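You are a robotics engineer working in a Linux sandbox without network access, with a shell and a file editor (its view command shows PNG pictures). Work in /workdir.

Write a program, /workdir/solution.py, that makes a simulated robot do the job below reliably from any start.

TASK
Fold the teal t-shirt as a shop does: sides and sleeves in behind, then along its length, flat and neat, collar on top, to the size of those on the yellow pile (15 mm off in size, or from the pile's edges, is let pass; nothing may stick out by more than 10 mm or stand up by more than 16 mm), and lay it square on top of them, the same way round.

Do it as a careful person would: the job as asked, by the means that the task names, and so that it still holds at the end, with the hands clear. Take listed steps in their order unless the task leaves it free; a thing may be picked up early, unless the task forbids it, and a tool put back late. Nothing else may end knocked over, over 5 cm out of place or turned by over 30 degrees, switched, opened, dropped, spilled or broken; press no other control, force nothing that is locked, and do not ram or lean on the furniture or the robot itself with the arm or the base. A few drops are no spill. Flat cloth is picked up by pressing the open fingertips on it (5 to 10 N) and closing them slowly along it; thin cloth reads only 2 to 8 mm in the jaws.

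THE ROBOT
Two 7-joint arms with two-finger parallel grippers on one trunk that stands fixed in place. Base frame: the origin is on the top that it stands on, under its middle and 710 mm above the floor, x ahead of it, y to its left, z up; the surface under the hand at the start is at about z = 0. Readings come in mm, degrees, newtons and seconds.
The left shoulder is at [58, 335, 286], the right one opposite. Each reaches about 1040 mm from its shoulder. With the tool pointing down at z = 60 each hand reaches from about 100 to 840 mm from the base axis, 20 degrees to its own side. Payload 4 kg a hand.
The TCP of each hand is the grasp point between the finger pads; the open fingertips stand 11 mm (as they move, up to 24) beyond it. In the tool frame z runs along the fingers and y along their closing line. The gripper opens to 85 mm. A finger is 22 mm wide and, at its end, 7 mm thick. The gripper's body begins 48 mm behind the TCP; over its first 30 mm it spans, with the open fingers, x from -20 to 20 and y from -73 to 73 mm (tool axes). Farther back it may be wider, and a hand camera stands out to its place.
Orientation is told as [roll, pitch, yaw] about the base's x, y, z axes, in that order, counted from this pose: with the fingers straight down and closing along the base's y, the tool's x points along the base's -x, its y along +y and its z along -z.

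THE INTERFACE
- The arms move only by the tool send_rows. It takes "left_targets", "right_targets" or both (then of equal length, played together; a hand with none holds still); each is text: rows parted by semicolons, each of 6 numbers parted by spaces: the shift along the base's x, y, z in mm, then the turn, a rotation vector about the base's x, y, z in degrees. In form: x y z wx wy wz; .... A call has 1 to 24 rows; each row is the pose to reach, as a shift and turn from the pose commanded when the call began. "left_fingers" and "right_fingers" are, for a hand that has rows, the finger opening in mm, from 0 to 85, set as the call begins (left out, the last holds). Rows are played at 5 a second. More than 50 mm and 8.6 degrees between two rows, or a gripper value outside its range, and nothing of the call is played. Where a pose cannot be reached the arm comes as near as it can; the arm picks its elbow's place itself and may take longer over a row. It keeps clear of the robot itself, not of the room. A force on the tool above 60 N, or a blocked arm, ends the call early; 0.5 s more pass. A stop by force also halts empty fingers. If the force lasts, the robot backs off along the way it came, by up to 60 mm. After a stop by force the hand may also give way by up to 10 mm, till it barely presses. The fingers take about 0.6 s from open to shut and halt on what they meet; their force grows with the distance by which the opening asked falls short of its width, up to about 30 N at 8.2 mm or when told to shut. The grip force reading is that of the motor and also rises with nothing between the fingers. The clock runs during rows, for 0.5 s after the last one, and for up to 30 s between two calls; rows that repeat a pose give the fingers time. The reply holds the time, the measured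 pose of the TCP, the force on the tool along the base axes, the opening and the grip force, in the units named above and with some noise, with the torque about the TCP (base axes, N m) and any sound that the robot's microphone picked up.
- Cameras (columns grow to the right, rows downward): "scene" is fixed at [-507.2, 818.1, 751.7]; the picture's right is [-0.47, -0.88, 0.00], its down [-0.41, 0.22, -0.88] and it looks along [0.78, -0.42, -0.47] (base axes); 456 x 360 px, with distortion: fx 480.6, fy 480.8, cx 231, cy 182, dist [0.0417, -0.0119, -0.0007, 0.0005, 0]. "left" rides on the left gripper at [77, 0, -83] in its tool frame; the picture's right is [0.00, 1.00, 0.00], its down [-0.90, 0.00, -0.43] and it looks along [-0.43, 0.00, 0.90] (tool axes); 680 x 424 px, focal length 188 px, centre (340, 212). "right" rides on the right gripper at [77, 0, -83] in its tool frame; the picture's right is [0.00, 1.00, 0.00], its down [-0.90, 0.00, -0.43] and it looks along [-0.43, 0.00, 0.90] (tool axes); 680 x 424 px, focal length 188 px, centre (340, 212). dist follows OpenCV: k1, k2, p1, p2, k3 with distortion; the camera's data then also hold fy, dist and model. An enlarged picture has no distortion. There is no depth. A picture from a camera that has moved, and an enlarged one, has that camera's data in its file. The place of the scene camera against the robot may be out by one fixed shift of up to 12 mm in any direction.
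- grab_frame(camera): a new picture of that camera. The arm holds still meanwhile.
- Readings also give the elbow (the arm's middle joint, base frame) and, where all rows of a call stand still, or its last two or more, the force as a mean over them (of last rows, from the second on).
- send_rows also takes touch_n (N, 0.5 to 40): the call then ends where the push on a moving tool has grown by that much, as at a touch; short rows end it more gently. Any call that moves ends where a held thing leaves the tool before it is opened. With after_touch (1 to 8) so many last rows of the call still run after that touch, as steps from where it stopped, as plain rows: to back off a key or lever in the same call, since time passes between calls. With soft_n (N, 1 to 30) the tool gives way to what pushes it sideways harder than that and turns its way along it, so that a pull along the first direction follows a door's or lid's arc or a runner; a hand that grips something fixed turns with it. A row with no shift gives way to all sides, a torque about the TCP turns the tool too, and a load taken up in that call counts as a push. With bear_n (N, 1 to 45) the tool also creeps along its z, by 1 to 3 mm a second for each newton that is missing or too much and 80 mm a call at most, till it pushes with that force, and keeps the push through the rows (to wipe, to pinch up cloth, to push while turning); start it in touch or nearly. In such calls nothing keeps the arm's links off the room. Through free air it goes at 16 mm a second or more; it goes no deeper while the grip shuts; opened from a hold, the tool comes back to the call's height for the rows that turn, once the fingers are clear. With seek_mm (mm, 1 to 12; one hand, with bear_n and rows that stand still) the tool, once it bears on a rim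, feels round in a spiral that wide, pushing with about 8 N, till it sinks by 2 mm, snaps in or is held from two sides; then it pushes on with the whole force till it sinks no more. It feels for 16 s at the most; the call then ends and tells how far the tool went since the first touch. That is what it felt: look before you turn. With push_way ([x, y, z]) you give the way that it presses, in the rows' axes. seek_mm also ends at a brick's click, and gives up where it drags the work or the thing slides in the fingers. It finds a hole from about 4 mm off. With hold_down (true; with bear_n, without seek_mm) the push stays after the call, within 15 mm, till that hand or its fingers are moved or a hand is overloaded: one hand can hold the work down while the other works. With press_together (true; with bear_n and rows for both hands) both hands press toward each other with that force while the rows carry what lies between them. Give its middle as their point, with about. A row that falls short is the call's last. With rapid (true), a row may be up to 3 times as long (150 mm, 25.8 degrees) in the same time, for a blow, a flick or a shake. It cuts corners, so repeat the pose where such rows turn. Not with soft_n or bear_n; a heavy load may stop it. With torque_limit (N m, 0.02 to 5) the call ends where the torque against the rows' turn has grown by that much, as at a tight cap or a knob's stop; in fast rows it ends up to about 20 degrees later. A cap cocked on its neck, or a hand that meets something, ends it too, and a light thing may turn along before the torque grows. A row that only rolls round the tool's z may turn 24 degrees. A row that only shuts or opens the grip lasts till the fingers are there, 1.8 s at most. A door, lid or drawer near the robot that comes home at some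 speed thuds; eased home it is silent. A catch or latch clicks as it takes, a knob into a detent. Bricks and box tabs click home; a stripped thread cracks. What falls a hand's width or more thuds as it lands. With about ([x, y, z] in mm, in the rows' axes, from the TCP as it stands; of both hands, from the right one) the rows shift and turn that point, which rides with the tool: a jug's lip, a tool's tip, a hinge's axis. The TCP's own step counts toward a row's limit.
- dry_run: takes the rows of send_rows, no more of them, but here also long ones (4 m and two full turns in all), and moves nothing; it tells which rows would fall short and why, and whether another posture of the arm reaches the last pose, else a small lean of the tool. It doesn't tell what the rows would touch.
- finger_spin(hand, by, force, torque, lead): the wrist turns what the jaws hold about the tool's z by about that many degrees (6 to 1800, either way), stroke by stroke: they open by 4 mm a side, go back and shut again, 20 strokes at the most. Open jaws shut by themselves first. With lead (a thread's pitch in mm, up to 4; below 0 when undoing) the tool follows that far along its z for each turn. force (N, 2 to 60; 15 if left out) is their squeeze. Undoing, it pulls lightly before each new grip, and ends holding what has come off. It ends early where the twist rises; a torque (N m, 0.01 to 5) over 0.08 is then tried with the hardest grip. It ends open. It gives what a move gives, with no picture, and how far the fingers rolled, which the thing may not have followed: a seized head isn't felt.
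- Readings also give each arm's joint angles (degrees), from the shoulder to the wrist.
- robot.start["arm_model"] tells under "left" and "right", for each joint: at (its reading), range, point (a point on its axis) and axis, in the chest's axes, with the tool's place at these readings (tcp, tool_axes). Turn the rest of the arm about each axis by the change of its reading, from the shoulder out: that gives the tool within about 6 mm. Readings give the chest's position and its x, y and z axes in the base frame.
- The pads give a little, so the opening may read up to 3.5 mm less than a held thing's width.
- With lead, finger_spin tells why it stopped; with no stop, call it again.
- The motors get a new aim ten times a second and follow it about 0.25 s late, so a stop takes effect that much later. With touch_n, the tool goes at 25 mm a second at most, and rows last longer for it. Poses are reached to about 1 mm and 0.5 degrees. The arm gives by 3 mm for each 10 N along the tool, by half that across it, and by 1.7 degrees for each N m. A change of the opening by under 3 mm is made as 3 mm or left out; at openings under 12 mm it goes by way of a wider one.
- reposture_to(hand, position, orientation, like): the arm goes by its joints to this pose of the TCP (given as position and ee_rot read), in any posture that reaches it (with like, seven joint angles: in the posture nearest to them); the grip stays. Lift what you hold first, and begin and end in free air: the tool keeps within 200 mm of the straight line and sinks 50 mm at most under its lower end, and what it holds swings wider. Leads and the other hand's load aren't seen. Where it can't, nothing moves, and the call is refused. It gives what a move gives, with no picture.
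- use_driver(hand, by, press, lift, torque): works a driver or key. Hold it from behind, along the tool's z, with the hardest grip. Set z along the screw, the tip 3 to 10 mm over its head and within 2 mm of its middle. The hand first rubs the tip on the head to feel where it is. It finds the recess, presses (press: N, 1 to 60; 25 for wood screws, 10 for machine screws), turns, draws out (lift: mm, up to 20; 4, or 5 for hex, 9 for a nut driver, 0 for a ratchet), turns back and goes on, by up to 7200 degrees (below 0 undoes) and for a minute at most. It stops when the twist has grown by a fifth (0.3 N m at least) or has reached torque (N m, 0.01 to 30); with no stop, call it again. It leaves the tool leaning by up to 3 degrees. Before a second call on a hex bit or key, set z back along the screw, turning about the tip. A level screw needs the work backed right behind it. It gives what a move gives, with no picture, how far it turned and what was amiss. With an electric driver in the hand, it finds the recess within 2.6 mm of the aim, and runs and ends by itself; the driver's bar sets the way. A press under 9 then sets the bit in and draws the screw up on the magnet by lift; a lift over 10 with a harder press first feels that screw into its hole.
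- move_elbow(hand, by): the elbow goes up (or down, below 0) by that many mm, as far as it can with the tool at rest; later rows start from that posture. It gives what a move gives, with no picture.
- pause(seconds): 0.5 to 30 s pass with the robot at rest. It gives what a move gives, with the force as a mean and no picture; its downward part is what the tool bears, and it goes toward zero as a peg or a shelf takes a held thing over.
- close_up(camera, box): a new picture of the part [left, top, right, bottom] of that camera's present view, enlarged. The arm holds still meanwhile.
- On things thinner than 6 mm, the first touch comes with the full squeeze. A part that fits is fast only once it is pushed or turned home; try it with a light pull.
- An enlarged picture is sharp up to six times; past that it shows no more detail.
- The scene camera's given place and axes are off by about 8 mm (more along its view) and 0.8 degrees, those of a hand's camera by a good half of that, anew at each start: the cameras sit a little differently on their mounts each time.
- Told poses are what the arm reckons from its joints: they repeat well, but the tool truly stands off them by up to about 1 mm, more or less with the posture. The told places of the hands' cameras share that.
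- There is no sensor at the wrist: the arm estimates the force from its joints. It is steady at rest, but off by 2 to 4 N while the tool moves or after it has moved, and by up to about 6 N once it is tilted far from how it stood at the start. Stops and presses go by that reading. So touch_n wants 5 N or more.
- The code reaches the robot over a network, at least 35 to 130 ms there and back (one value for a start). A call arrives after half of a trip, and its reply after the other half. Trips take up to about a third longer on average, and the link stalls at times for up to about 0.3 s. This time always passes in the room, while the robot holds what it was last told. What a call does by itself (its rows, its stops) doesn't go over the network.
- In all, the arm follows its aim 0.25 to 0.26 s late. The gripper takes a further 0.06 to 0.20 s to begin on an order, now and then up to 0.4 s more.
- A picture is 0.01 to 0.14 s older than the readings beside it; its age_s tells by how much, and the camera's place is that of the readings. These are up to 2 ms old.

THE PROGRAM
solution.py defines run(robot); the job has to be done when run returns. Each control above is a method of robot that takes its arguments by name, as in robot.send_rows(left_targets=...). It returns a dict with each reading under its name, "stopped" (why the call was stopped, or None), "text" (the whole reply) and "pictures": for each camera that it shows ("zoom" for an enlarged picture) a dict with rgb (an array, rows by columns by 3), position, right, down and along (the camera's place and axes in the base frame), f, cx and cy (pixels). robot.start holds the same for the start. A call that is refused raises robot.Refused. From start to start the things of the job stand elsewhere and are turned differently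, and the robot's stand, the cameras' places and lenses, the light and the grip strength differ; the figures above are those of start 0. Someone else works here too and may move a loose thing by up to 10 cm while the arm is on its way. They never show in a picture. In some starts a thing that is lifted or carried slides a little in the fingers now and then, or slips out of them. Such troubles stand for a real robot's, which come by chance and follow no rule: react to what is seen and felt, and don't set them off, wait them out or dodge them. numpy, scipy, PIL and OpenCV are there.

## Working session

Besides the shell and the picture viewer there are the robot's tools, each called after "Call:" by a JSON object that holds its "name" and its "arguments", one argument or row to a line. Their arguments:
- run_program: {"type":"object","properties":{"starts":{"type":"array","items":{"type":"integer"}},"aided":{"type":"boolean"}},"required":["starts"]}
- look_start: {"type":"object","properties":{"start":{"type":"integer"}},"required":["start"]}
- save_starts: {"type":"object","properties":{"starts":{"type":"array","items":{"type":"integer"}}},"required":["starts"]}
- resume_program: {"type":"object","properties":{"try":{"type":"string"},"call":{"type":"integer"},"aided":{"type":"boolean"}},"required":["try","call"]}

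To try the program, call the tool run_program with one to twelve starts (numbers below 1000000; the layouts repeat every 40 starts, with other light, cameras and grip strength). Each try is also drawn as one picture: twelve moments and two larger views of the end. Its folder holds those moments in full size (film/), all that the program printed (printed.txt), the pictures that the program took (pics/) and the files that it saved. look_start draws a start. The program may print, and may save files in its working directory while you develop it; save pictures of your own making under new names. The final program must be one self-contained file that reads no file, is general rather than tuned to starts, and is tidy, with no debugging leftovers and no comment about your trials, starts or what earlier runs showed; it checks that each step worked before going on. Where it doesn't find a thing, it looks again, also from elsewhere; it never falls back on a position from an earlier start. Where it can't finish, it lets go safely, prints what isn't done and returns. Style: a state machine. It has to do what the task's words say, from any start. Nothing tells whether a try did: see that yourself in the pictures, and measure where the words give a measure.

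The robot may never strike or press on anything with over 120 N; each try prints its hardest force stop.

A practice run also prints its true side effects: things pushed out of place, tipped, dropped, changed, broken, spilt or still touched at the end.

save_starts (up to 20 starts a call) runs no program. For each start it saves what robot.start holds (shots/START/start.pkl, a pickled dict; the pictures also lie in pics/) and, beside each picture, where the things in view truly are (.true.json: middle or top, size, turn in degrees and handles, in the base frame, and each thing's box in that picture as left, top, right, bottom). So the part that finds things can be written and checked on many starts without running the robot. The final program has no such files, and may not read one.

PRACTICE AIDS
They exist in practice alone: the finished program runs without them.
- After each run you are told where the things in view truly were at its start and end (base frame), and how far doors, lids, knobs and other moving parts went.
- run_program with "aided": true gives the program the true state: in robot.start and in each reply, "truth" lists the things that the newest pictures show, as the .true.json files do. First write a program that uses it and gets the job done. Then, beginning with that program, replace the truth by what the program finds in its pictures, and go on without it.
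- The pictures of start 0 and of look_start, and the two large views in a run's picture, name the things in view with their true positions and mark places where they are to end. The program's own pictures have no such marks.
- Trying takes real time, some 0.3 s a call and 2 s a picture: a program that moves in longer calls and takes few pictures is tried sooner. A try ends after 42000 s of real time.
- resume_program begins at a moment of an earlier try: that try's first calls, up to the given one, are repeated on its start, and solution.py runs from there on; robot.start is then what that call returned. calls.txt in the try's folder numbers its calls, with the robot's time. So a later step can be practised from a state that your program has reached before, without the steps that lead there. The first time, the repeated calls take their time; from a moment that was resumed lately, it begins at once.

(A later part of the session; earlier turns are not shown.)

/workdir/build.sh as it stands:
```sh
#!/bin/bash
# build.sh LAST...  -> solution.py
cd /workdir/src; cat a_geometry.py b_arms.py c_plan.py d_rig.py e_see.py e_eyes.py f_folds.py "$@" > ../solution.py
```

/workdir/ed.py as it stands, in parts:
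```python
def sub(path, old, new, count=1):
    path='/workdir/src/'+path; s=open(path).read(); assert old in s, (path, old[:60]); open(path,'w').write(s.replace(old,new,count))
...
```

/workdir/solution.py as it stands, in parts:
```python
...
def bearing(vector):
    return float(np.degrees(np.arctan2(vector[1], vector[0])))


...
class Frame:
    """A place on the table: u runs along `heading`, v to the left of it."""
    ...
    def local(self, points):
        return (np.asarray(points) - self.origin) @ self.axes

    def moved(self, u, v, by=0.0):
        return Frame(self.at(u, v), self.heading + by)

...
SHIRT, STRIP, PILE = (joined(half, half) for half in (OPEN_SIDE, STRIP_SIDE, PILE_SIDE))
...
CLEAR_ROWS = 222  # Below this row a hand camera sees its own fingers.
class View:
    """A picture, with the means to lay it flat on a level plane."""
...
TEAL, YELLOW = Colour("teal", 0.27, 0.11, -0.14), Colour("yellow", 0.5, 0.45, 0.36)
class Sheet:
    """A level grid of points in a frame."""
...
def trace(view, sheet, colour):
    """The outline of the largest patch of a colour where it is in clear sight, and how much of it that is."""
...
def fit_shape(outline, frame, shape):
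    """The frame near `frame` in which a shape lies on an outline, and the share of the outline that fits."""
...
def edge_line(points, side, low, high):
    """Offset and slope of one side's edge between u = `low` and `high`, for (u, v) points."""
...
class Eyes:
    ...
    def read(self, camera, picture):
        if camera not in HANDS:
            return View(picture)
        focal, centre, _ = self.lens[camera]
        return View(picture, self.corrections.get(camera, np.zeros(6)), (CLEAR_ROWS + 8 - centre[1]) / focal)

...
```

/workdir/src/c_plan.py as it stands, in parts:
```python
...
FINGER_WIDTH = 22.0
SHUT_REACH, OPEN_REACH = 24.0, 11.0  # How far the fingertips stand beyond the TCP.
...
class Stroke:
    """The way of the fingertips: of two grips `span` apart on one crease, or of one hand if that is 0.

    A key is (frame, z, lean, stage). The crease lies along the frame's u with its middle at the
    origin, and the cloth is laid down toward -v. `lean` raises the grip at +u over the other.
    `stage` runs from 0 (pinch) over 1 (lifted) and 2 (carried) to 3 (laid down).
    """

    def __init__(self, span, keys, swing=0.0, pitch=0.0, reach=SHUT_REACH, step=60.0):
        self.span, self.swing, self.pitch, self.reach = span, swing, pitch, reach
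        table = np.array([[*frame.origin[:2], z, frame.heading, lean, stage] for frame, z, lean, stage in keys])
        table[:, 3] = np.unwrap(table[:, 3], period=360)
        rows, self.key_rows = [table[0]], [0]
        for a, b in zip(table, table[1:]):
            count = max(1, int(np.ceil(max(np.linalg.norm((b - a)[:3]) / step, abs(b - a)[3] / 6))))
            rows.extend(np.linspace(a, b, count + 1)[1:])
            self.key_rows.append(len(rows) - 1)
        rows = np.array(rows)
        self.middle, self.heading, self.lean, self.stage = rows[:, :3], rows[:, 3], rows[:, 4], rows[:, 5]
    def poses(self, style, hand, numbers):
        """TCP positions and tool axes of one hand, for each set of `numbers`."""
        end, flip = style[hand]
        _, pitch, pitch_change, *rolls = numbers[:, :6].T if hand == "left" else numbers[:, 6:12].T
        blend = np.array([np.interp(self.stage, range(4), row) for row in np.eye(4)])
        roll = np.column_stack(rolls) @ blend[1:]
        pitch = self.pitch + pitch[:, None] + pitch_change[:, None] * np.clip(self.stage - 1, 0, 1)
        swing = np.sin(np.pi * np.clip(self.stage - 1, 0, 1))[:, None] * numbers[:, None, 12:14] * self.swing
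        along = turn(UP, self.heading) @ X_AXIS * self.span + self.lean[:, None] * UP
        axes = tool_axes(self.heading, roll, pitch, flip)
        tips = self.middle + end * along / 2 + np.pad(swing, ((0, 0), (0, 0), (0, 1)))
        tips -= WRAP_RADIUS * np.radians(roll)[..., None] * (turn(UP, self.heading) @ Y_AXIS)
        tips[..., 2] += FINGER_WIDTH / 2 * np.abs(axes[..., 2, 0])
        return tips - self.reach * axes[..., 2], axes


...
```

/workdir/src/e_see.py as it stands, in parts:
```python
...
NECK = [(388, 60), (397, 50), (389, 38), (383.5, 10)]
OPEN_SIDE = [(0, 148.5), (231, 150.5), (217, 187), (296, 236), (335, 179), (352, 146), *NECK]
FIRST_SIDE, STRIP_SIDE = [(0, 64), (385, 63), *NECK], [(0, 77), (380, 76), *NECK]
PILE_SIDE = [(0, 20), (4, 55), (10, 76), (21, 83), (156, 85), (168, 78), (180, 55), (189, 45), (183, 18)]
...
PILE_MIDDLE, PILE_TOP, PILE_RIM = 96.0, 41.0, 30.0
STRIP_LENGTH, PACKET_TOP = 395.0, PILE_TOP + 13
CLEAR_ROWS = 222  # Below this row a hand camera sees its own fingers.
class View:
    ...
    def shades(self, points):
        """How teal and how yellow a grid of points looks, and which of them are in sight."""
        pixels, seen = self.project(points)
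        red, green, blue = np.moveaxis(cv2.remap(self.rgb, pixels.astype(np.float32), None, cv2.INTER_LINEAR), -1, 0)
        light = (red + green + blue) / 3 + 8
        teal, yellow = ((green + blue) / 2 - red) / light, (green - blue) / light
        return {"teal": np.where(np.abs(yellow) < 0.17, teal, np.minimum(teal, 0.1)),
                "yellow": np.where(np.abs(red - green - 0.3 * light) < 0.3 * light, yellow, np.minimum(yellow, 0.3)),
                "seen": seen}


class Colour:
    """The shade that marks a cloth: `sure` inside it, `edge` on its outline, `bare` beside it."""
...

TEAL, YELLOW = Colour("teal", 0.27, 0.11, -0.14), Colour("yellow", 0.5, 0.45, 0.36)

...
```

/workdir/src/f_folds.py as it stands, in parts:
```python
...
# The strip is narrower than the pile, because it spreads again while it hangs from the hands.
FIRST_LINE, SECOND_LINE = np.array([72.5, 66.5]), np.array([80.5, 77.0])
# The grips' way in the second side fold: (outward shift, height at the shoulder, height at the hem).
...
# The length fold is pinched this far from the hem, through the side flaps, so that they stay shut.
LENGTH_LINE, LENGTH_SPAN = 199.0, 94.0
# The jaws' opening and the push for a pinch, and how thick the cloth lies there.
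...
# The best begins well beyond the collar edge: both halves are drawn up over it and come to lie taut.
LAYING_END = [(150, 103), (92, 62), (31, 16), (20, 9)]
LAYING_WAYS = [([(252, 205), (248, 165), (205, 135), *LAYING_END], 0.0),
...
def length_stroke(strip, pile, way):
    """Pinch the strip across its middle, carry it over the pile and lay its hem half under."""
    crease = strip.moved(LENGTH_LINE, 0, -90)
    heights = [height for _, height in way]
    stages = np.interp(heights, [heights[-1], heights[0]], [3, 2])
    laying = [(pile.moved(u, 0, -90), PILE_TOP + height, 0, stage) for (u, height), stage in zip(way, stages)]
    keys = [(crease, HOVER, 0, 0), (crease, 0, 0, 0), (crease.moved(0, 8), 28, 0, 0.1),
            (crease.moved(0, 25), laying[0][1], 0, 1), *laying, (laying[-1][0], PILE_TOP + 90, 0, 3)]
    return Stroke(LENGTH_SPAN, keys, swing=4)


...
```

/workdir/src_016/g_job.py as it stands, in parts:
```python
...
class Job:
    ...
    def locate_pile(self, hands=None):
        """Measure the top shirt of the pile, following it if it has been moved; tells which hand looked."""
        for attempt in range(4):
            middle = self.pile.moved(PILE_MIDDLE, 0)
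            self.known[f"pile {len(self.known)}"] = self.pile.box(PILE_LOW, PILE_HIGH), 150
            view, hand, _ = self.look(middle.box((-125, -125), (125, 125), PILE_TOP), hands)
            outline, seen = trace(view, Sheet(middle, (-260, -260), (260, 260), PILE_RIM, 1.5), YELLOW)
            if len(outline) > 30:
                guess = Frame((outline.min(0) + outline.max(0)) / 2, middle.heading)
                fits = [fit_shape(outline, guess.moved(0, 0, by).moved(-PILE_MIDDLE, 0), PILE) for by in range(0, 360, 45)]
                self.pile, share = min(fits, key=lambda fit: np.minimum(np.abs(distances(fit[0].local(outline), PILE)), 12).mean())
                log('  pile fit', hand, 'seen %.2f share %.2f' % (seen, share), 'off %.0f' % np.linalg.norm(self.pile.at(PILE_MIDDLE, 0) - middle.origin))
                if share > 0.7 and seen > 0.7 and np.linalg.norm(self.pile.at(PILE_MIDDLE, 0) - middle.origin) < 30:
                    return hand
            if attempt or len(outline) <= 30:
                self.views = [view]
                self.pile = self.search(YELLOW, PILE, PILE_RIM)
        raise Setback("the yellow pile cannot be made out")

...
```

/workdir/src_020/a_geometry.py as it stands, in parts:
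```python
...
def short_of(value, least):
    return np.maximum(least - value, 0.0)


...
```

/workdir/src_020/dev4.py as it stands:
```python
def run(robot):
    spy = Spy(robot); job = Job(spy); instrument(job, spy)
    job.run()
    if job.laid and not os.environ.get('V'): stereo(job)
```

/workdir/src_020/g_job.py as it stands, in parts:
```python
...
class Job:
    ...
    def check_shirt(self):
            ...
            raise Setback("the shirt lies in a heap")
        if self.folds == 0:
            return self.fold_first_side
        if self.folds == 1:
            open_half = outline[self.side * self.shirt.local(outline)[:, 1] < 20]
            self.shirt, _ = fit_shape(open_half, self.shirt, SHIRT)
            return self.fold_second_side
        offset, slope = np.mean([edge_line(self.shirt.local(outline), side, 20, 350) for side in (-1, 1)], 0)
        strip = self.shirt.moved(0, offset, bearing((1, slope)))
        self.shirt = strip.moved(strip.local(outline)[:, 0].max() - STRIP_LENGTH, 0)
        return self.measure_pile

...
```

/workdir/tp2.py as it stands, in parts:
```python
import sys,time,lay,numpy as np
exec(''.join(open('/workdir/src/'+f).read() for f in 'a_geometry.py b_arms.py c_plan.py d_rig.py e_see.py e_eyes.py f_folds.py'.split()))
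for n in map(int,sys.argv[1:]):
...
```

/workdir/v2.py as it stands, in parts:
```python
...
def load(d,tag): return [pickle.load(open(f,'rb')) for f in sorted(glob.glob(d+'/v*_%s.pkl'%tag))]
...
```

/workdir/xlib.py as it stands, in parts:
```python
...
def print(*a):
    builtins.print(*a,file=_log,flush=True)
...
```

```bash
cd /workdir; python rep2.py '021*' 2>&1 | tail -14; cat big.py st.py ev.py | head -80; ls runs | tail -30
```

```text
45 jaws 4.0/4.0 4.4/4.0 8.8/7.6 | w [157 150] 2nd 1 [0, -2, 6, -1] | pitch -5 20 roll 0 -25 | top None
56 jaws 3.6/4.4 4.4/4.0 7.6/7.2 | w [154 149] 2nd 1 [-4, -4, 3, 0] | pitch 0 37 roll 1 -21 | top None
59 jaws 4.0/4.3 3.6/4.0 7.2/7.2 | w [149 140] 2nd 1 [-2, -8, 2, -7] | pitch -16 10 roll -7 1 | top None
78 jaws 4.0/4.0 4.3/4.0 6.9/6.9 | w [147 139] 2nd 1 [1, 12, 4, 3] | pitch -18 25 roll 1 -38 | top None
86 jaws 4.0/3.5 4.5/4.0 7.7/6.1 | w [146 141] 2nd 1 [0, -8, 5, -3] [2, -4, 2, -7] | pitch -5 22 roll -3 5 | top None
89 jaws 3.6/4.3 3.6/4.3 8.5/6.5 | w [146 141] 2nd 1 [1, -9, 2, -2] | pitch -5 20 roll 3 -9 | top None
100 jaws 3.5/3.5 4.5/3.8 6.7/6.4 | w [152 146] 2nd 1 [-8, 3, 4, -1] | pitch 5 30 roll 1 -1 | top None
101 jaws 4.5/4.5 3.6/3.6 6.4/5.9 | w [152 146] 2nd 1 [-3, -6, 8, 9] | pitch -24 1 roll -13 0 | top None
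103 jaws 2.7/3.2 3.2/3.2 5.9/8.4 | w [152 151] 2nd 1 [0, 16, 7, 0] | pitch -19 24 roll 5 -46 | top None
113 jaws 4.3/3.5 3.5/3.5 6.8/6.5 | w [148 152] 2nd 1 [-2, 8, 1, -3] | pitch -4 39 roll 1 5 | top None
115 jaws 4.8/4.3 4.3/4.3 6.9/6.9 | w [148 147] 2nd 1 [6, -6, 0, -4] | pitch -17 25 roll 2 -30 | top None
116 jaws 3.7/4.0 3.7/3.1 7.1/6.8 | w [155 154] 2nd 1 [0, 1, 2, 2] | pitch -18 25 roll 6 -43 | top None
import sys,glob,cv2,numpy as np
from v2 import *
ims=[]
for a in sys.argv[2:]:
  for d in sorted(glob.glob('runs/'+a),key=lambda s:(s[:8],int(s.split('start')[1]))):
    r=load(d,'check_packetz')[-1];o,h=r['pile'];res=.5;im=rect(fix(r),o,h,-25,220,-115,115,res,58)
    g=im.astype('f4');m=np.median(g[150:300,150:300].reshape(-1,3),0).mean();im=np.clip((g-m)*1.5*110/m+120,0,255).astype('u1')
    cv2.rectangle(im,(50,49),(410,447),(0,0,255),1);cv2.putText(im,d.split('start')[1],(5,15),0,.5,(0,0,255),1);ims.append(im)
cv2.imwrite('tmp/m.png',mont(ims,int(sys.argv[1])))
import sys,glob,cv2,numpy as np
from v2 import *
ims=[]
for a in sys.argv[2:]:
  for d in sorted(glob.glob('runs/'+a),key=lambda s:(s[:8],int(s.split('start')[1]))):
    Z=load(d,'check_shirtz');S=load(d,'measure_pile');F=load(d,'fold_second_side')
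    for r,(o,h),box in ((Z[0],F[0]['shirt'],(-20,410,-100,130)),(Z[-1],S[-1]['shirt'],(-20,410,-100,100))):
        im=rect(fix(r),o,h,*box,1.0,8).astype('f4');m=np.median(im[150:400,60:140].reshape(-1,3),0);im=np.clip((im/m-1)*330+128,0,255).mean(2).astype('u1');im=cv2.cvtColor(im,cv2.COLOR_GRAY2BGR)
        cv2.putText(im,d.split('start')[1],(5,15),0,.5,(0,0,255),1);ims.append(im)
cv2.imwrite('tmp/m.png',mont(ims,int(sys.argv[1])))
import sys,glob,cv2,numpy as np
from v2 import *
from hm4 import heights
# ev.py ncols stereo(0/1) globs : end views
ims=[]
for a in sys.argv[3:]:
  for d in sorted(glob.glob('runs/'+a),key=lambda s:(s[:8],int(s.split('start')[1]))):
    rs=load(d,'endz')
    if not rs: continue
    r=rs[0];o,h=r['pile'];im=rect(fix(r),o,h,-40,240,-135,135,1.1,55);cv2.rectangle(im,(int(45/1.1),int(44.5/1.1)),(int(225/1.1),int(243.5/1.1)),(0,0,255),1)
    top=teal(r)['top_z'] if r['truth'] else 0
    cv2.putText(im,d[5:].replace('_start',':')+' top %.0f'%top,(5,15),0,.45,(0,0,255),1);ims.append(im)
    if int(sys.argv[2]) and len(rs)>2:
        Z,ok,Q=heights(rs,o,h,np.arange(40,88.,1.5));z=Z[ok];print(d,'top',top,'pct',np.percentile(z,[5,25,50,75,95,99.5]))
        im=cv2.applyColorMap(np.clip((Z-45)*7,0,255).astype('u1'),cv2.COLORMAP_JET);im[~ok]=0;im=cv2.resize(im,None,fx=2/1.1,fy=2/1.1,interpolation=cv2.INTER_NEAREST)
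        cv2.rectangle(im,(int(45/1.1),int(44.5/1.1)),(int(225/1.1),int(243.5/1.1)),(255,255,255),1);ims.append(im)
cv2.imwrite('tmp/m.png',mont(ims,int(sys.argv[1])))
018_start112
019_start112
020_start17
020_start2
020_start35
020_start46
020_start49
020_start60
020_start61
020_start63
020_start73
020_start76
020_start87
020_start94
021_start100
021_start101
021_start103
021_start113
021_start115
021_start116
021_start45
021_start56
021_start59
021_start78
021_start86
021_start89
022_start78
023_start78
024_start78
025_start78
```

View /workdir/tmp/m.png

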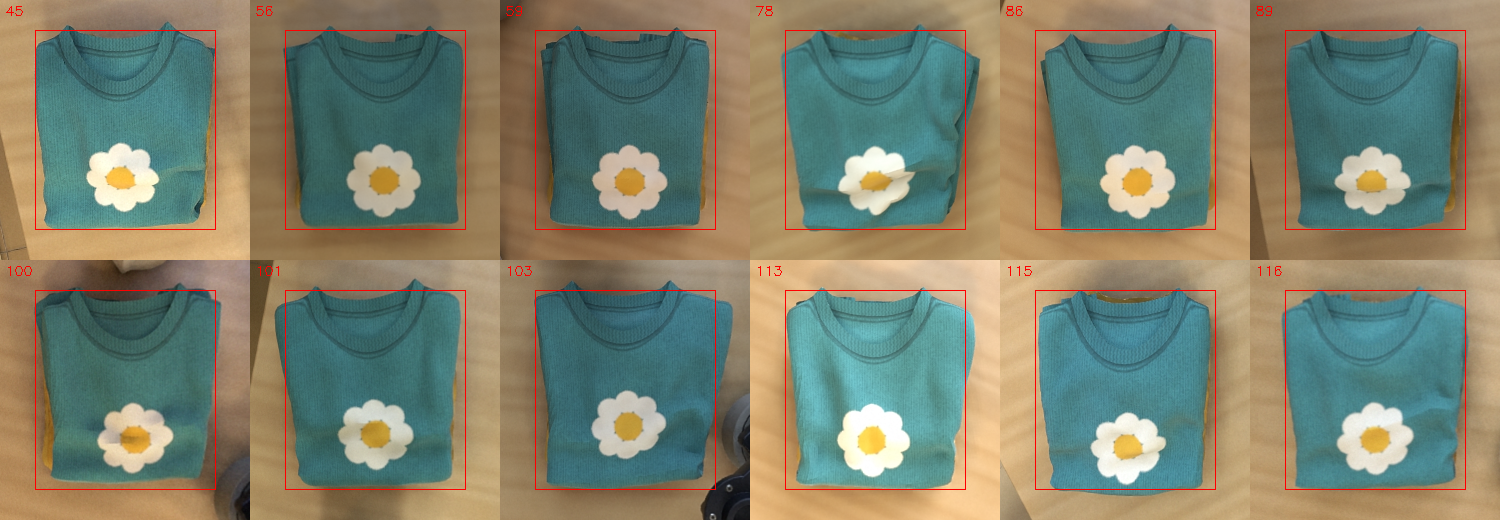

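```bash
cd /workdir; cp -r src src_021; cat > e6.py <<'EOF'
from ed import *
sub('f_folds.py','np.array([72.5, 66.5]), np.array([80.5, 77.0])','np.array([69.5, 67.0]), np.array([77.5, 78.0])')
sub('f_folds.py','LENGTH_LINE, LENGTH_SPAN = 199.0, 94.0','LENGTH_LINE, LENGTH_SPAN = 202.0, 94.0')
sub('f_folds.py','(31, 16), (20, 9)]','(38, 23), (23, 14)]')
sub('f_folds.py','return Stroke(LENGTH_SPAN, keys, swing=4)','return Stroke(LENGTH_SPAN, keys, swing=4, relief=0.3)')
sub('c_plan.py','''    `stage` runs from 0 (pinch) over 1 (lifted) and 2 (carried) to 3 (laid down).
    """

    def __init__(self, span, keys, swing=0.0, pitch=0.0, reach=SHUT_REACH, step=60.0):
        self.span, self.swing, self.pitch, self.reach = span, swing, pitch, reach
''','''    `stage` runs from 0 (pinch) over 1 (lifted) and 2 (carried) to 3 (laid down). A hand that ends
    rolled over the laid cloth stays higher by `relief` for each degree, so that its knuckle keeps off it.
    """

    def __init__(self, span, keys, swing=0.0, relief=0.0, pitch=0.0, reach=SHUT_REACH, step=60.0):
        self.span, self.swing, self.relief, self.pitch, self.reach = span, swing, relief, pitch, reach
''')
sub('c_plan.py','''        tips[..., 2] += FINGER_WIDTH / 2 * np.abs(axes[..., 2, 0])
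''','''        tips[..., 2] += FINGER_WIDTH / 2 * np.abs(axes[..., 2, 0]) + self.relief * short_of(roll, -10) * blend[3]
''')
sub('e_see.py','[(0, 64), (385, 63), *NECK], [(0, 77), (380, 76), *NECK]','[(0, 62), (385, 63), *NECK], [(0, 74), (380, 76), *NECK]')
sub('e_see.py','np.where(np.abs(yellow) < 0.17, teal','np.where(np.abs(yellow + 0.04) < 0.21, teal')
sub('e_see.py','Colour("teal", 0.27, 0.11, -0.14)','Colour("teal", 0.27, 0.11, -0.07)')
EOF
python e6.py; grep -n "TEAL.bare\|\.bare" src/*.py | head; cat rp.py | head -40; cat v2.py
```

```text
src/e_see.py:66:        self.name, self.sure, self.edge, self.bare = name, sure, edge, bare
src/e_see.py:90:        bare |= shade["seen"] & (shade[colour.name] < colour.bare)
src/e_see.py:122:    beside = ndimage.binary_dilation((shade["teal"] < TEAL.bare) & (patch == 0), iterations=6)
import sys,glob,pickle,os
os.environ['OMP_NUM_THREADS']='1'
exec(open('solution.py').read())
from v2 import load
import lay
def setup(d):
    n=int(d.split('start')[1]);st=lay.start(n);chains={h:Chain(st,h) for h in HANDS}
    M=load(d,'fold_onto_pile') or load(d,'measure_pile');S=load(d,'fold_first_side')[0];P=load(d,'measure_pile')[-1]
    first=load(d,'measure_pile')[0]
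    shirt,pile=Frame(*M[0]['shirt']),Frame(*S['pile'])
    known=[([np.array(st[h+'_position']) for h in HANDS],110),([np.array(st[h+'_elbow']) for h in HANDS],62),(Frame(*S['shirt']).at(*SHIRT.T),130),(pile.box(PILE_LOW,PILE_HIGH),150),(shirt.at(*STRIP.T),110)]
    return chains,shirt,pile,Room(chains,known)
if __name__=='__main__':
  for a in sys.argv[2:]:
    d=glob.glob('runs/'+a)[0];chains,shirt,pile,room=setup(d)
    for pr in eval(sys.argv[1]):
        Planner.PRICE=np.array(pr*2+[.2,.2])/400;P=Planner(chains)
        p=P.plan(length_stroke(shirt,pile,LAYING_WAYS[0][0]),room)
        print(a,pr,'%.1f/%.1f'%(p.trouble,p.cost),[v[1] for v in p.style.values()],p.style['left'][0],p.numbers.round().astype(int).tolist(),flush=True)
import sys,glob,pickle,cv2,numpy as np
from mont import mont
from vw import rect
from scipy.spatial.transform import Rotation
def fix(r):
    p=dict(r['pic']);A=np.array([p[n] for n in('right','down','along')]).T;c=r['corr']
    p['position']=np.array(p['position'])+A@c[:3];A=A@Rotation.from_rotvec(c[3:],degrees=True).as_matrix()
    p['right'],p['down'],p['along']=A.T;return p
def load(d,tag): return [pickle.load(open(f,'rb')) for f in sorted(glob.glob(d+'/v*_%s.pkl'%tag))]
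def teal(r): return [t for t in r['truth'] or [] if t['name'].startswith('teal')][0]
if __name__=='__main__':
  ims=[];res=.85
  for a in sys.argv[2:]:
    for d in sorted(glob.glob('runs/'+a)):
        name=d.split('/')[1].replace('_start',':')
        for f in sorted(glob.glob(d+'/v*z.pkl')):
            tag=f.split('/')[-1][4:-5];r=pickle.load(open(f,'rb'))
            if r['hand']=='scene':
                im=r['pic']['rgb'][:,:,::-1];s=330/max(im.shape[:2]);im=cv2.resize(im,None,fx=s,fy=s,interpolation=cv2.INTER_AREA)
            else:
                if tag==globals().get('last') and d==lastd: last=None;continue
                last,lastd=tag,d;t=teal(r)
                if tag in('end','check_packet'):
                    o,h=r['pile'];im=rect(fix(r),o,h,-40,240,-135,135,res,52);cv2.rectangle(im,(int(45/res),int(44/res)),(int(225/res),int(243/res)),(0,0,255),1)
                else:
                    dd=np.array(t['neck'])-t['centre'];h=np.degrees(np.arctan2(dd[1],dd[0]));im=rect(fix(r),t['centre'],h,-140,140,-135,135,res,15);cv2.rectangle(im,(int(45/res),int(40/res)),(int(225/res),int(240/res)),(0,0,255),1)
                tag+=' top %.0f'%t['top_z']
            im=np.ascontiguousarray(im);cv2.putText(im,name+' '+tag,(5,15),0,.45,(0,0,255),1);ims.append(im)
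  cv2.imwrite('tmp/m.png',mont(ims,int(sys.argv[1])))
```

```bash
cd /workdir; ./build.sh g_job.py; cat > su.py <<'EOF'
import sys,glob,pickle
from v2 import load
exec(open('solution.py').read())
for a in sys.argv[1:]:
  for d in sorted(glob.glob('runs/'+a),key=lambda s:(s[:8],int(s.split('start')[1]))):
    Z=load(d,'check_shirt');M=load(d,'measure_pile')
    if len(Z)<2 or not M: continue
    f=Frame(*M[0]['shirt']);r=Z[-1];view=View(r['pic'],r['corr'],(CLEAR_ROWS+8-212)/r['pic']['f'])
    o,seen=trace(view,Sheet(f,(-200,-420),(600,420),9,1.5),TEAL)
    g,share=fit_shape(o,f,STRIP)
    off,sl=np.mean([edge_line(g.local(o),s,20,350) for s in(-1,1)],0);g=g.moved(0,off,bearing((1,sl)))
    p=g.local(o);hem=p[(abs(p[:,1])<55)&(p[:,0]<40),0];nk=p[(abs(p[:,1])<30)&(p[:,0]>340),0]
    print(d[5:],'seen %.2f share %.2f'%(seen,share),'fit-used %.1f'%f.local(g.origin)[0],'tips %.1f hem %.1f neck %.1f'%(p[:,0].max(),np.median(hem),np.median(nk) if len(nk) else 0))
EOF
python su.py '020*' '021*' 2>&1 | tail -30
```

```text
020_start2 seen 1.00 share 0.83 fit-used -1.3 tips 395.4 hem 8.2 neck 381.8
020_start17 seen 1.00 share 0.61 fit-used 1.4 tips 394.0 hem 4.1 neck 380.6
020_start35 seen 1.00 share 0.54 fit-used 5.1 tips 388.9 hem 3.4 neck 375.4
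020_start46 seen 1.00 share 0.73 fit-used 1.8 tips 393.7 hem 2.2 neck 380.2
020_start49 seen 1.00 share 0.66 fit-used 10.9 tips 384.6 hem 2.1 neck 371.1
020_start60 seen 1.00 share 0.67 fit-used 1.5 tips 394.0 hem 5.5 neck 379.0
020_start61 seen 1.00 share 0.64 fit-used 1.6 tips 392.4 hem 0.9 neck 380.4
020_start63 seen 1.00 share 0.81 fit-used 2.7 tips 392.8 hem 2.8 neck 379.3
020_start73 seen 1.00 share 0.77 fit-used 1.1 tips 394.4 hem 2.9 neck 380.9
020_start76 seen 1.00 share 0.58 fit-used 3.3 tips 390.7 hem 2.2 neck 377.2
020_start87 seen 1.00 share 0.99 fit-used 0.8 tips 394.7 hem 4.7 neck 379.7
020_start94 seen 1.00 share 0.78 fit-used 3.1 tips 392.4 hem 2.5 neck 378.9
021_start45 seen 1.00 share 0.96 fit-used 4.0 tips 390.1 hem 1.6 neck 377.3
021_start56 seen 1.00 share 1.00 fit-used 0.1 tips 393.9 hem 2.4 neck 380.4
021_start59 seen 1.00 share 0.84 fit-used 0.9 tips 393.2 hem 1.7 neck 378.1
021_start78 seen 1.00 share 0.76 fit-used 5.4 tips 390.2 hem 1.6 neck 375.1
021_start86 seen 1.00 share 0.81 fit-used 2.3 tips 393.2 hem 1.7 neck 378.2
021_start89 seen 1.00 share 0.77 fit-used 3.4 tips 390.7 hem 0.7 neck 377.1
021_start100 seen 1.00 share 0.99 fit-used -4.2 tips 398.3 hem 2.3 neck 381.7
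021_start101 seen 1.00 share 1.00 fit-used -0.5 tips 396.1 hem 5.2 neck 382.5
021_start103 seen 1.00 share 0.97 fit-used 14.6 tips 389.9 hem 2.9 neck 377.9
021_start113 seen 1.00 share 1.00 fit-used 0.7 tips 393.3 hem 4.8 neck 379.8
021_start115 seen 1.00 share 0.96 fit-used 2.8 tips 391.2 hem 2.7 neck 377.7
021_start116 seen 1.00 share 1.00 fit-used 2.5 tips 392.9 hem 6.0 neck 379.5
```

```bash
cd /workdir; cat > e6.py <<'EOF'
from ed import *
sub('g_job.py','''        strip = self.shirt.moved(0, offset, bearing((1, slope)))
        self.shirt = strip.moved(strip.local(outline)[:, 0].max() - STRIP_LENGTH, 0)
''','''        self.shirt = self.shirt.moved(0, offset, bearing((1, slope)))
''')
sub('e_see.py','STRIP_LENGTH, PACKET_TOP = 395.0, PILE_TOP + 13','PACKET_TOP = PILE_TOP + 13')
sub('f_folds.py','LENGTH_LINE, LENGTH_SPAN = 202.0, 94.0','LENGTH_LINE, LENGTH_SPAN = 199.5, 94.0')
EOF
python e6.py; ./build.sh g_job.py devbase.py dev4.py; cat mall.sh; timeout 570 ./mall.sh 23 38 2>&1 | tail; python msum.py 23 38 | tail
```

```text
#!/bin/bash
printf '%s\n' "$@" | xargs -P2 -I{} sh -c 'OMP_NUM_THREADS=1 V=1 timeout 900 python mock1.py {} 2>&1 | grep -v "^     \|^rows\|^post\|^   T\|^  shirt" > tmp/o{}.txt'
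23 | 0.1 0.1 | 0.1 | 10.8 7.8 .. 7.8   cpu 49 t 145 21 
38 | 0.3 0.1 | 0.1 | 5.7 .. 5.7   cpu 45 t 135 19 
```

Call:
{"name": "run_program", "arguments": {
  "starts": [140,143,144,156,126,153,158,124,133,146,125,150]
}}

```text
start 140: the program ran to its end; ended at 242 s after 83 calls; force stops 0; side effects: none; picture: runs/026_start140/film.png
truly, at the start (base frame, mm): teal t-shirt middle [262.0, -28.0, 2.0], its own corners (two of the hem, then the upper outer ends) [[20.0, -106.0, 2.0], [264.0, -282.0, 2.0], [508.0, -81.0, 3.0], [135.0, 189.0, 3.0]], the middle of its top edge [368.0, 118.0, 2.0], 100% lying open; window handle middle [490.0, 357.0, 367.0], turned to 0.0 degrees (shut 0.0, open 90.0); yellow shampoo bar box middle [476.0, -292.0, 15.0], turned -48.0 degrees; purple scalp oil box middle [580.0, -283.0, 17.0], turned -43.0 degrees; green curl butter jar middle [417.0, -361.0, 21.0], turned -52.0 degrees; silver edge balm tin middle [527.0, -371.0, 14.0], turned -36.0 degrees; pink hair mask jar middle [463.0, -435.0, 21.0], turned -41.0 degrees
truly, at the end (base frame, mm): teal t-shirt middle [-62.0, 187.0, 55.0], its own corners (two of the hem, then the upper outer ends) [[-54.0, 299.0, 52.0], [13.0, 253.0, 47.0], [-58.0, 237.0, 49.0], [-10.0, 207.0, 56.0]], the middle of its top edge [-6.0, 255.0, 52.0], 26% lying open; folded yellow t-shirt middle [-58.0, 190.0, 30.0], turned -33.0 degrees; folded yellow t-shirt middle [-68.0, 190.0, 10.0], turned -36.0 degrees
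truly, parts that move: window handle turns from 0 (shut) to 90 (open) degrees: 0 at the start, 0 to 0 on the way, 0 at the end
The teal shirt lies folded on the yellow pile.

start 143: the program ran to its end; ended at 198 s after 79 calls; force stops 0; side effects: none; picture: runs/026_start143/film.png
truly, at the start (base frame, mm): teal t-shirt middle [289.0, 7.0, 2.0], its own corners (two of the hem, then the upper outer ends) [[44.0, -63.0, 2.0], [282.0, -248.0, 2.0], [532.0, -54.0, 3.0], [168.0, 227.0, 3.0]], the middle of its top edge [399.0, 149.0, 2.0], 100% lying open; window handle middle [489.0, 357.0, 367.0], turned to 0.0 degrees (shut 0.0, open 90.0); yellow shampoo bar box middle [476.0, -292.0, 15.0], turned -48.0 degrees; purple scalp oil box middle [580.0, -283.0, 17.0], turned -43.0 degrees; green curl butter jar middle [417.0, -361.0, 21.0], turned -52.0 degrees; silver edge balm tin middle [527.0, -371.0, 14.0], turned -36.0 degrees; pink hair mask jar middle [463.0, -435.0, 21.0], turned -41.0 degrees; window sash middle [647.0, 304.0, 680.0], turned to 0.0 degrees (shut 0.0, open 80.0)
truly, at the end (base frame, mm): teal t-shirt middle [-81.0, 141.0, 54.0], its own corners (two of the hem, then the upper outer ends) [[-46.0, 242.0, 48.0], [2.0, 188.0, 49.0], [-54.0, 194.0, 46.0], [-29.0, 151.0, 56.0]], the middle of its top edge [-18.0, 206.0, 48.0], 26% lying open; folded yellow t-shirt middle [-81.0, 149.0, 30.0], turned -42.0 degrees; window handle middle [489.0, 357.0, 367.0], turned to 0.0 degrees (shut 0.0, open 90.0); folded yellow t-shirt middle [-88.0, 148.0, 10.0], turned -44.0 degrees
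truly, parts that move: window handle turns from 0 (shut) to 90 (open) degrees: 0 at the start, 0 to 0 on the way, 0 at the end; window sash turns from 0 (shut) to 80 (open) degrees: 0 at the start, 0 to 0 on the way, 0 at the end
The teal shirt lies folded on the yellow pile.

start 144: the program ran to its end; ended at 297 s after 95 calls; force stops 0; side effects: none; picture: runs/026_start144/film.png
truly, at the start (base frame, mm): teal t-shirt middle [380.0, 290.0, 2.0], its own corners (two of the hem, then the upper outer ends) [[165.0, 426.0, 2.0], [186.0, 126.0, 3.0], [497.0, 67.0, 3.0], [465.0, 527.0, 3.0]], the middle of its top edge [560.0, 303.0, 2.0], 100% lying open; folded yellow t-shirt middle [420.0, 664.0, 30.0], turned -92.0 degrees; yellow shampoo bar box middle [330.0, -93.0, 15.0], turned -93.0 degrees; folded yellow t-shirt middle [414.0, 669.0, 10.0], turned -95.0 degrees; window handle middle [799.0, 356.0, 367.0], turned to 0.0 degrees (shut 0.0, open 90.0); green curl butter jar middle [240.0, -100.0, 21.0], turned -97.0 degrees; purple scalp oil box middle [410.0, -160.0, 17.0], turned -88.0 degrees; silver edge balm tin middle [310.0, -185.0, 14.0], turned -81.0 degrees; pink hair mask jar middle [220.0, -185.0, 21.0], turned -86.0 degrees
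truly, at the end (base frame, mm): teal t-shirt middle [413.0, 657.0, 53.0], its own corners (two of the hem, then the upper outer ends) [[510.0, 691.0, 56.0], [514.0, 618.0, 50.0], [456.0, 694.0, 50.0], [438.0, 603.0, 57.0]], the middle of its top edge [506.0, 652.0, 49.0], 26% lying open; folded yellow t-shirt middle [418.0, 657.0, 30.0], turned -89.0 degrees; folded yellow t-shirt middle [412.0, 658.0, 10.0], turned -91.0 degrees; window handle middle [799.0, 356.0, 367.0], turned to 0.0 degrees (shut 0.0, open 90.0); window sash middle [872.0, 207.0, 680.0], turned to 0.0 degrees (shut 0.0, open 80.0)
truly, parts that move: window handle turns from 0 (shut) to 90 (open) degrees: 0 at the start, 0 to 0 on the way, 0 at the end; window sash turns from 0 (shut) to 80 (open) degrees: 0 at the start, 0 to 0 on the way, 0 at the end
The teal shirt lies folded on the yellow pile.

start 156: the program ran to its end; ended at 205 s after 80 calls; force stops 0; side effects: none; picture: runs/026_start156/film.png
truly, at the start (base frame, mm): teal t-shirt middle [331.0, 178.0, 2.0], its own corners (two of the hem, then the upper outer ends) [[150.0, 357.0, 2.0], [106.0, 59.0, 3.0], [398.0, -64.0, 3.0], [464.0, 392.0, 3.0]], the middle of its top edge [509.0, 152.0, 2.0], 100% lying open; window handle middle [749.0, 306.0, 367.0], turned to 0.0 degrees (shut 0.0, open 90.0); yellow shampoo bar box middle [280.0, -143.0, 15.0], turned -93.0 degrees; folded yellow t-shirt middle [128.0, 516.0, 30.0], turned -82.0 degrees; green curl butter jar middle [190.0, -150.0, 21.0], turned -97.0 degrees; purple scalp oil box middle [360.0, -210.0, 17.0], turned -88.0 degrees; folded yellow t-shirt middle [121.0, 523.0, 10.0], turned -85.0 degrees
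truly, at the end (base frame, mm): teal t-shirt middle [123.0, 507.0, 52.0], its own corners (two of the hem, then the upper outer ends) [[220.0, 569.0, 49.0], [229.0, 453.0, 49.0], [176.0, 534.0, 46.0], [155.0, 461.0, 55.0]], the middle of its top edge [207.0, 526.0, 48.0], 28% lying open; folded yellow t-shirt middle [128.0, 516.0, 30.0], turned -82.0 degrees; folded yellow t-shirt middle [121.0, 523.0, 10.0], turned -85.0 degrees
truly, parts that move: window handle turns from 0 (shut) to 90 (open) degrees: 0 at the start, 0 to 0 on the way, 0 at the end
Not done: the folded shirt is 16 mm off the pile's edges.

start 126: the program ran to its end; ended at 299 s after 96 calls; force stops 0; side effects: none; picture: runs/026_start126/film.png
truly, at the start (base frame, mm): teal t-shirt middle [373.0, 279.0, 2.0], its own corners (two of the hem, then the upper outer ends) [[155.0, 410.0, 2.0], [183.0, 111.0, 2.0], [495.0, 60.0, 3.0], [452.0, 518.0, 3.0]], the middle of its top edge [552.0, 296.0, 2.0], 100% lying open; yellow shampoo bar box middle [280.0, -43.0, 15.0], turned -93.0 degrees; purple scalp oil box middle [360.0, -110.0, 17.0], turned -88.0 degrees; silver edge balm tin middle [260.0, -135.0, 14.0], turned -81.0 degrees; green curl butter jar middle [190.0, -50.0, 21.0], turned -97.0 degrees; window handle middle [749.0, 406.0, 367.0], turned to 0.0 degrees (shut 0.0, open 90.0); folded yellow t-shirt middle [179.0, 667.0, 30.0], turned -69.0 degrees; pink hair mask jar middle [170.0, -135.0, 21.0], turned -86.0 degrees; folded yellow t-shirt middle [171.0, 673.0, 10.0], turned -72.0 degrees; brown carton left top flap middle [345.0, -290.0, 10.0], turned to 0.0 degrees (shut 90.0, open 0.0); brown carton left wall middle [260.0, -290.0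, 10.0], turned to 2.0 degrees (shut 90.0, open 0.0); brown carton front top flap middle [349.0, -320.0, 4.0], turned to 0.0 degrees (shut 90.0, open 0.0)
truly, at the end (base frame, mm): teal t-shirt middle [176.0, 654.0, 55.0], its own corners (two of the hem, then the upper outer ends) [[254.0, 717.0, 53.0], [279.0, 668.0, 52.0], [187.0, 716.0, 52.0], [226.0, 633.0, 60.0]], the middle of its top edge [263.0, 685.0, 56.0], 26% lying open; folded yellow t-shirt middle [182.0, 659.0, 30.0], turned -66.0 degrees; folded yellow t-shirt middle [177.0, 658.0, 10.0], turned -70.0 degrees; window handle middle [749.0, 406.0, 367.0], turned to 0.0 degrees (shut 0.0, open 90.0)
truly, parts that move: window handle turns from 0 (shut) to 90 (open) degrees: 0 at the start, 0 to 0 on the way, 0 at the end; brown carton left top flap turns from 90 (shut) to 0 (open) degrees: 0 at the start, 0 to 0 on the way, 0 at the end; brown carton left wall turns from 90 (shut) to 0 (open) degrees: 2 at the start, 2 to 2 on the way, 2 at the end; brown carton front top flap turns from 90 (shut) to 0 (open) degrees: 0 at the start, 0 to 0 on the way, 0 at the end
Not done: the folded shirt is 15 mm off the pile's edges.

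start 153: the program ran to its end; ended at 227 s after 80 calls; force stops 0; side effects: none; picture: runs/026_start153/film.png
truly, at the start (base frame, mm): teal t-shirt middle [408.0, 294.0, 2.0], its own corners (two of the hem, then the upper outer ends) [[202.0, 443.0, 2.0], [204.0, 142.0, 2.0], [511.0, 65.0, 3.0], [507.0, 525.0, 3.0]], the middle of its top edge [588.0, 296.0, 2.0], 100% lying open; yellow shampoo bar box middle [330.0, -43.0, 15.0], turned -93.0 degrees; purple scalp oil box middle [410.0, -110.0, 17.0], turned -88.0 degrees; green curl butter jar middle [240.0, -50.0, 21.0], turned -97.0 degrees; silver edge balm tin middle [310.0, -135.0, 14.0], turned -81.0 degrees; pink hair mask jar middle [220.0, -135.0, 21.0], turned -86.0 degrees; folded yellow t-shirt middle [175.0, 650.0, 30.0], turned -67.0 degrees; folded yellow t-shirt middle [166.0, 656.0, 10.0], turned -69.0 degrees; brown carton left top flap middle [395.0, -290.0, 10.0], turned to 0.0 degrees (shut 90.0, open 0.0); brown carton left wall middle [310.0, -290.0, 10.0], turned to 2.0 degrees (shut 90.0, open 0.0); brown carton left bottom flap middle [225.0, -290.0, 10.0], turned to 0.0 degrees (shut 90.0, open 0.0); brown carton front top flap middle [399.0, -320.0, 4.0], turned to 0.0 degrees (shut 90.0, open 0.0); brown carton middle [310.0, -320.0, 4.0], turned -90.0 degrees
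truly, at the end (base frame, mm): teal t-shirt middle [168.0, 650.0, 52.0], its own corners (two of the hem, then the upper outer ends) [[233.0, 753.0, 53.0], [278.0, 654.0, 49.0], [214.0, 688.0, 46.0], [228.0, 636.0, 55.0]], the middle of its top edge [251.0, 678.0, 49.0], 29% lying open; folded yellow t-shirt middle [175.0, 650.0, 30.0], turned -67.0 degrees; folded yellow t-shirt middle [166.0, 656.0, 10.0], turned -69.0 degrees
truly, parts that move: brown carton left top flap turns from 90 (shut) to 0 (open) degrees: 0 at the start, 0 to 0 on the way, 0 at the end; brown carton left wall turns from 90 (shut) to 0 (open) degrees: 2 at the start, 2 to 2 on the way, 2 at the end; brown carton left bottom flap turns from 90 (shut) to 0 (open) degrees: 0 at the start, 0 to 0 on the way, 0 at the end; brown carton front top flap turns from 90 (shut) to 0 (open) degrees: 0 at the start, 0 to 0 on the way, 0 at the end; window handle turns from 0 (shut) to 90 (open) degrees: 0 at the start, 0 to 0 on the way, 0 at the end
The teal shirt lies folded on the yellow pile.

start 158: the program ran to its end; ended at 202 s after 80 calls; force stops 0; side effects: none; picture: runs/026_start158/film.png
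truly, at the start (base frame, mm): teal t-shirt middle [360.0, 199.0, 2.0], its own corners (two of the hem, then the upper outer ends) [[134.0, 315.0, 2.0], [181.0, 18.0, 2.0], [495.0, -13.0, 3.0], [424.0, 442.0, 3.0]], the middle of its top edge [538.0, 227.0, 2.0], 100% lying open; yellow shampoo bar box middle [330.0, -143.0, 15.0], turned -93.0 degrees; green curl butter jar middle [240.0, -150.0, 21.0], turned -97.0 degrees; purple scalp oil box middle [410.0, -210.0, 17.0], turned -88.0 degrees; silver edge balm tin middle [310.0, -235.0, 14.0], turned -81.0 degrees; pink hair mask jar middle [220.0, -235.0, 21.0], turned -86.0 degrees; folded yellow t-shirt middle [168.0, 534.0, 30.0], turned -114.0 degrees; folded yellow t-shirt middle [160.0, 540.0, 10.0], turned -116.0 degrees
truly, at the end (base frame, mm): teal t-shirt middle [160.0, 533.0, 53.0], its own corners (two of the hem, then the upper outer ends) [[275.0, 545.0, 46.0], [228.0, 455.0, 48.0], [216.0, 548.0, 49.0], [196.0, 484.0, 55.0]], the middle of its top edge [241.0, 496.0, 48.0], 27% lying open; folded yellow t-shirt middle [168.0, 534.0, 30.0], turned -114.0 degrees; folded yellow t-shirt middle [160.0, 540.0, 10.0], turned -116.0 degrees
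truly, parts that move: window handle turns from 0 (shut) to 90 (open) degrees: 0 at the start, 0 to 0 on the way, 0 at the end
The teal shirt lies folded on the yellow pile.

start 124: the program ran to its end; ended at 208 s after 80 calls; force stops 0; side effects: none; picture: runs/026_start124/film.png
truly, at the start (base frame, mm): teal t-shirt middle [380.0, 262.0, 2.0], its own corners (two of the hem, then the upper outer ends) [[167.0, 401.0, 2.0], [184.0, 100.0, 3.0], [494.0, 38.0, 3.0], [467.0, 498.0, 3.0]], the middle of its top edge [560.0, 272.0, 2.0], 100% lying open; yellow shampoo bar box middle [330.0, -93.0, 15.0], turned -93.0 degrees; folded yellow t-shirt middle [226.0, 637.0, 30.0], turned -106.0 degrees; folded yellow t-shirt middle [218.0, 643.0, 10.0], turned -109.0 degrees; green curl butter jar middle [240.0, -100.0, 21.0], turned -97.0 degrees; purple scalp oil box middle [410.0, -160.0, 17.0], turned -88.0 degrees; silver edge balm tin middle [310.0, -185.0, 14.0], turned -81.0 degrees; pink hair mask jar middle [220.0, -185.0, 21.0], turned -86.0 degrees
truly, at the end (base frame, mm): teal t-shirt middle [216.0, 632.0, 53.0], its own corners (two of the hem, then the upper outer ends) [[323.0, 652.0, 46.0], [279.0, 552.0, 47.0], [284.0, 636.0, 46.0], [241.0, 580.0, 57.0]], the middle of its top edge [306.0, 607.0, 44.0], 27% lying open; folded yellow t-shirt middle [226.0, 637.0, 30.0], turned -106.0 degrees; folded yellow t-shirt middle [218.0, 643.0, 10.0], turned -109.0 degrees
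Not done: the folded shirt is 19 mm off the pile's edges.

start 133: the program ran to its end; ended at 215 s after 81 calls; force stops 0; side effects: none; picture: runs/026_start133/film.png
truly, at the start (base frame, mm): teal t-shirt middle [334.0, 141.0, 2.0], its own corners (two of the hem, then the upper outer ends) [[120.0, 279.0, 2.0], [138.0, -21.0, 2.0], [448.0, -83.0, 3.0], [421.0, 377.0, 3.0]], the middle of its top edge [514.0, 152.0, 2.0], 100% lying open; yellow shampoo bar box middle [280.0, -193.0, 15.0], turned -93.0 degrees; green curl butter jar middle [190.0, -200.0, 21.0], turned -97.0 degrees; purple scalp oil box middle [360.0, -260.0, 17.0], turned -88.0 degrees; folded yellow t-shirt middle [166.0, 530.0, 30.0], turned -89.0 degrees; window handle middle [749.0, 256.0, 367.0], turned to 0.0 degrees (shut 0.0, open 90.0); folded yellow t-shirt middle [161.0, 534.0, 10.0], turned -92.0 degrees; silver edge balm tin middle [260.0, -285.0, 14.0], turned -81.0 degrees
truly, at the end (base frame, mm): teal t-shirt middle [158.0, 519.0, 59.0], its own corners (two of the hem, then the upper outer ends) [[233.0, 549.0, 47.0], [243.0, 470.0, 48.0], [214.0, 567.0, 53.0], [189.0, 481.0, 68.0]], the middle of its top edge [262.0, 519.0, 42.0], 25% lying open; folded yellow t-shirt middle [166.0, 530.0, 30.0], turned -89.0 degrees; folded yellow t-shirt middle [161.0, 534.0, 10.0], turned -92.0 degrees
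truly, parts that move: window handle turns from 0 (shut) to 90 (open) degrees: 0 at the start, 0 to 0 on the way, 0 at the end
The teal shirt lies folded on the yellow pile.

start 146: the program ran to its end; ended at 205 s after 78 calls; force stops 0; side effects: none; picture: runs/026_start146/film.png
truly, at the start (base frame, mm): teal t-shirt middle [350.0, 248.0, 2.0], its own corners (two of the hem, then the upper outer ends) [[132.0, 379.0, 2.0], [160.0, 80.0, 3.0], [472.0, 28.0, 3.0], [429.0, 487.0, 3.0]], the middle of its top edge [529.0, 265.0, 2.0], 100% lying open; yellow shampoo bar box middle [330.0, -93.0, 15.0], turned -93.0 degrees; green curl butter jar middle [240.0, -100.0, 21.0], turned -97.0 degrees; purple scalp oil box middle [410.0, -160.0, 17.0], turned -88.0 degrees; silver edge balm tin middle [310.0, -185.0, 14.0], turned -81.0 degrees; folded yellow t-shirt middle [154.0, 593.0, 30.0], turned -104.0 degrees; pink hair mask jar middle [220.0, -185.0, 21.0], turned -86.0 degrees; folded yellow t-shirt middle [146.0, 599.0, 10.0], turned -107.0 degrees
truly, at the end (base frame, mm): teal t-shirt middle [149.0, 592.0, 56.0], its own corners (two of the hem, then the upper outer ends) [[249.0, 596.0, 53.0], [236.0, 543.0, 49.0], [191.0, 579.0, 48.0], [168.0, 555.0, 54.0]], the middle of its top edge [239.0, 568.0, 53.0], 24% lying open; folded yellow t-shirt middle [154.0, 593.0, 30.0], turned -104.0 degrees; folded yellow t-shirt middle [146.0, 599.0, 10.0], turned -107.0 degrees
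The teal shirt lies folded on the yellow pile.

start 125: the program ran to its end; ended at 206 s after 82 calls; force stops 0; side effects: none; picture: runs/026_start125/film.png
truly, at the start (base frame, mm): teal t-shirt middle [391.0, 97.0, 2.0], its own corners (two of the hem, then the upper outer ends) [[164.0, 212.0, 2.0], [213.0, -85.0, 3.0], [528.0, -114.0, 3.0], [453.0, 340.0, 3.0]], the middle of its top edge [569.0, 126.0, 2.0], 100% lying open; yellow shampoo bar box middle [330.0, -243.0, 15.0], turned -93.0 degrees; folded yellow t-shirt middle [237.0, 488.0, 30.0], turned -103.0 degrees; folded yellow t-shirt middle [230.0, 493.0, 10.0], turned -105.0 degrees; green curl butter jar middle [240.0, -250.0, 21.0], turned -97.0 degrees; purple scalp oil box middle [410.0, -310.0, 17.0], turned -88.0 degrees; silver edge balm tin middle [310.0, -335.0, 14.0], turned -81.0 degrees; pink hair mask jar middle [220.0, -335.0, 21.0], turned -86.0 degrees
truly, at the end (base frame, mm): teal t-shirt middle [232.0, 488.0, 55.0], its own corners (two of the hem, then the upper outer ends) [[335.0, 502.0, 53.0], [320.0, 465.0, 55.0], [277.0, 501.0, 47.0], [253.0, 429.0, 62.0]], the middle of its top edge [325.0, 468.0, 57.0], 26% lying open; folded yellow t-shirt middle [237.0, 488.0, 30.0], turned -103.0 degrees; folded yellow t-shirt middle [230.0, 493.0, 10.0], turned -105.0 degrees
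truly, parts that move: window handle turns from 0 (shut) to 90 (open) degrees: 0 at the start, 0 to 0 on the way, 0 at the end
The teal shirt lies folded on the yellow pile.

start 150: the program ran to its end; ended at 226 s after 79 calls; force stops 0; side effects: none; picture: runs/026_start150/film.png
truly, at the start (base frame, mm): teal t-shirt middle [373.0, 203.0, 2.0], its own corners (two of the hem, then the upper outer ends) [[153.0, 331.0, 2.0], [185.0, 32.0, 2.0], [498.0, -15.0, 3.0], [448.0, 443.0, 3.0]], the middle of its top edge [552.0, 223.0, 2.0], 100% lying open; yellow shampoo bar box middle [280.0, -143.0, 15.0], turned -93.0 degrees; purple scalp oil box middle [360.0, -210.0, 17.0], turned -88.0 degrees; folded yellow t-shirt middle [288.0, 599.0, 30.0], turned -100.0 degrees; green curl butter jar middle [190.0, -150.0, 21.0], turned -97.0 degrees; folded yellow t-shirt middle [281.0, 605.0, 10.0], turned -102.0 degrees; window handle middle [749.0, 306.0, 367.0], turned to 0.0 degrees (shut 0.0, open 90.0); silver edge balm tin middle [260.0, -235.0, 14.0], turned -81.0 degrees; pink hair mask jar middle [170.0, -235.0, 21.0], turned -86.0 degrees
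truly, at the end (base frame, mm): teal t-shirt middle [281.0, 598.0, 54.0], its own corners (two of the hem, then the upper outer ends) [[380.0, 638.0, 48.0], [368.0, 567.0, 48.0], [346.0, 606.0, 46.0], [317.0, 557.0, 63.0]], the middle of its top edge [374.0, 584.0, 48.0], 28% lying open; folded yellow t-shirt middle [288.0, 599.0, 30.0], turned -100.0 degrees; folded yellow t-shirt middle [281.0, 605.0, 10.0], turned -102.0 degrees; window handle middle [749.0, 306.0, 367.0], turned to 0.0 degrees (shut 0.0, open 90.0)
truly, parts that move: window handle turns from 0 (shut) to 90 (open) degrees: 0 at the start, 0 to 0 on the way, 0 at the end
The teal shirt lies folded on the yellow pile.
```

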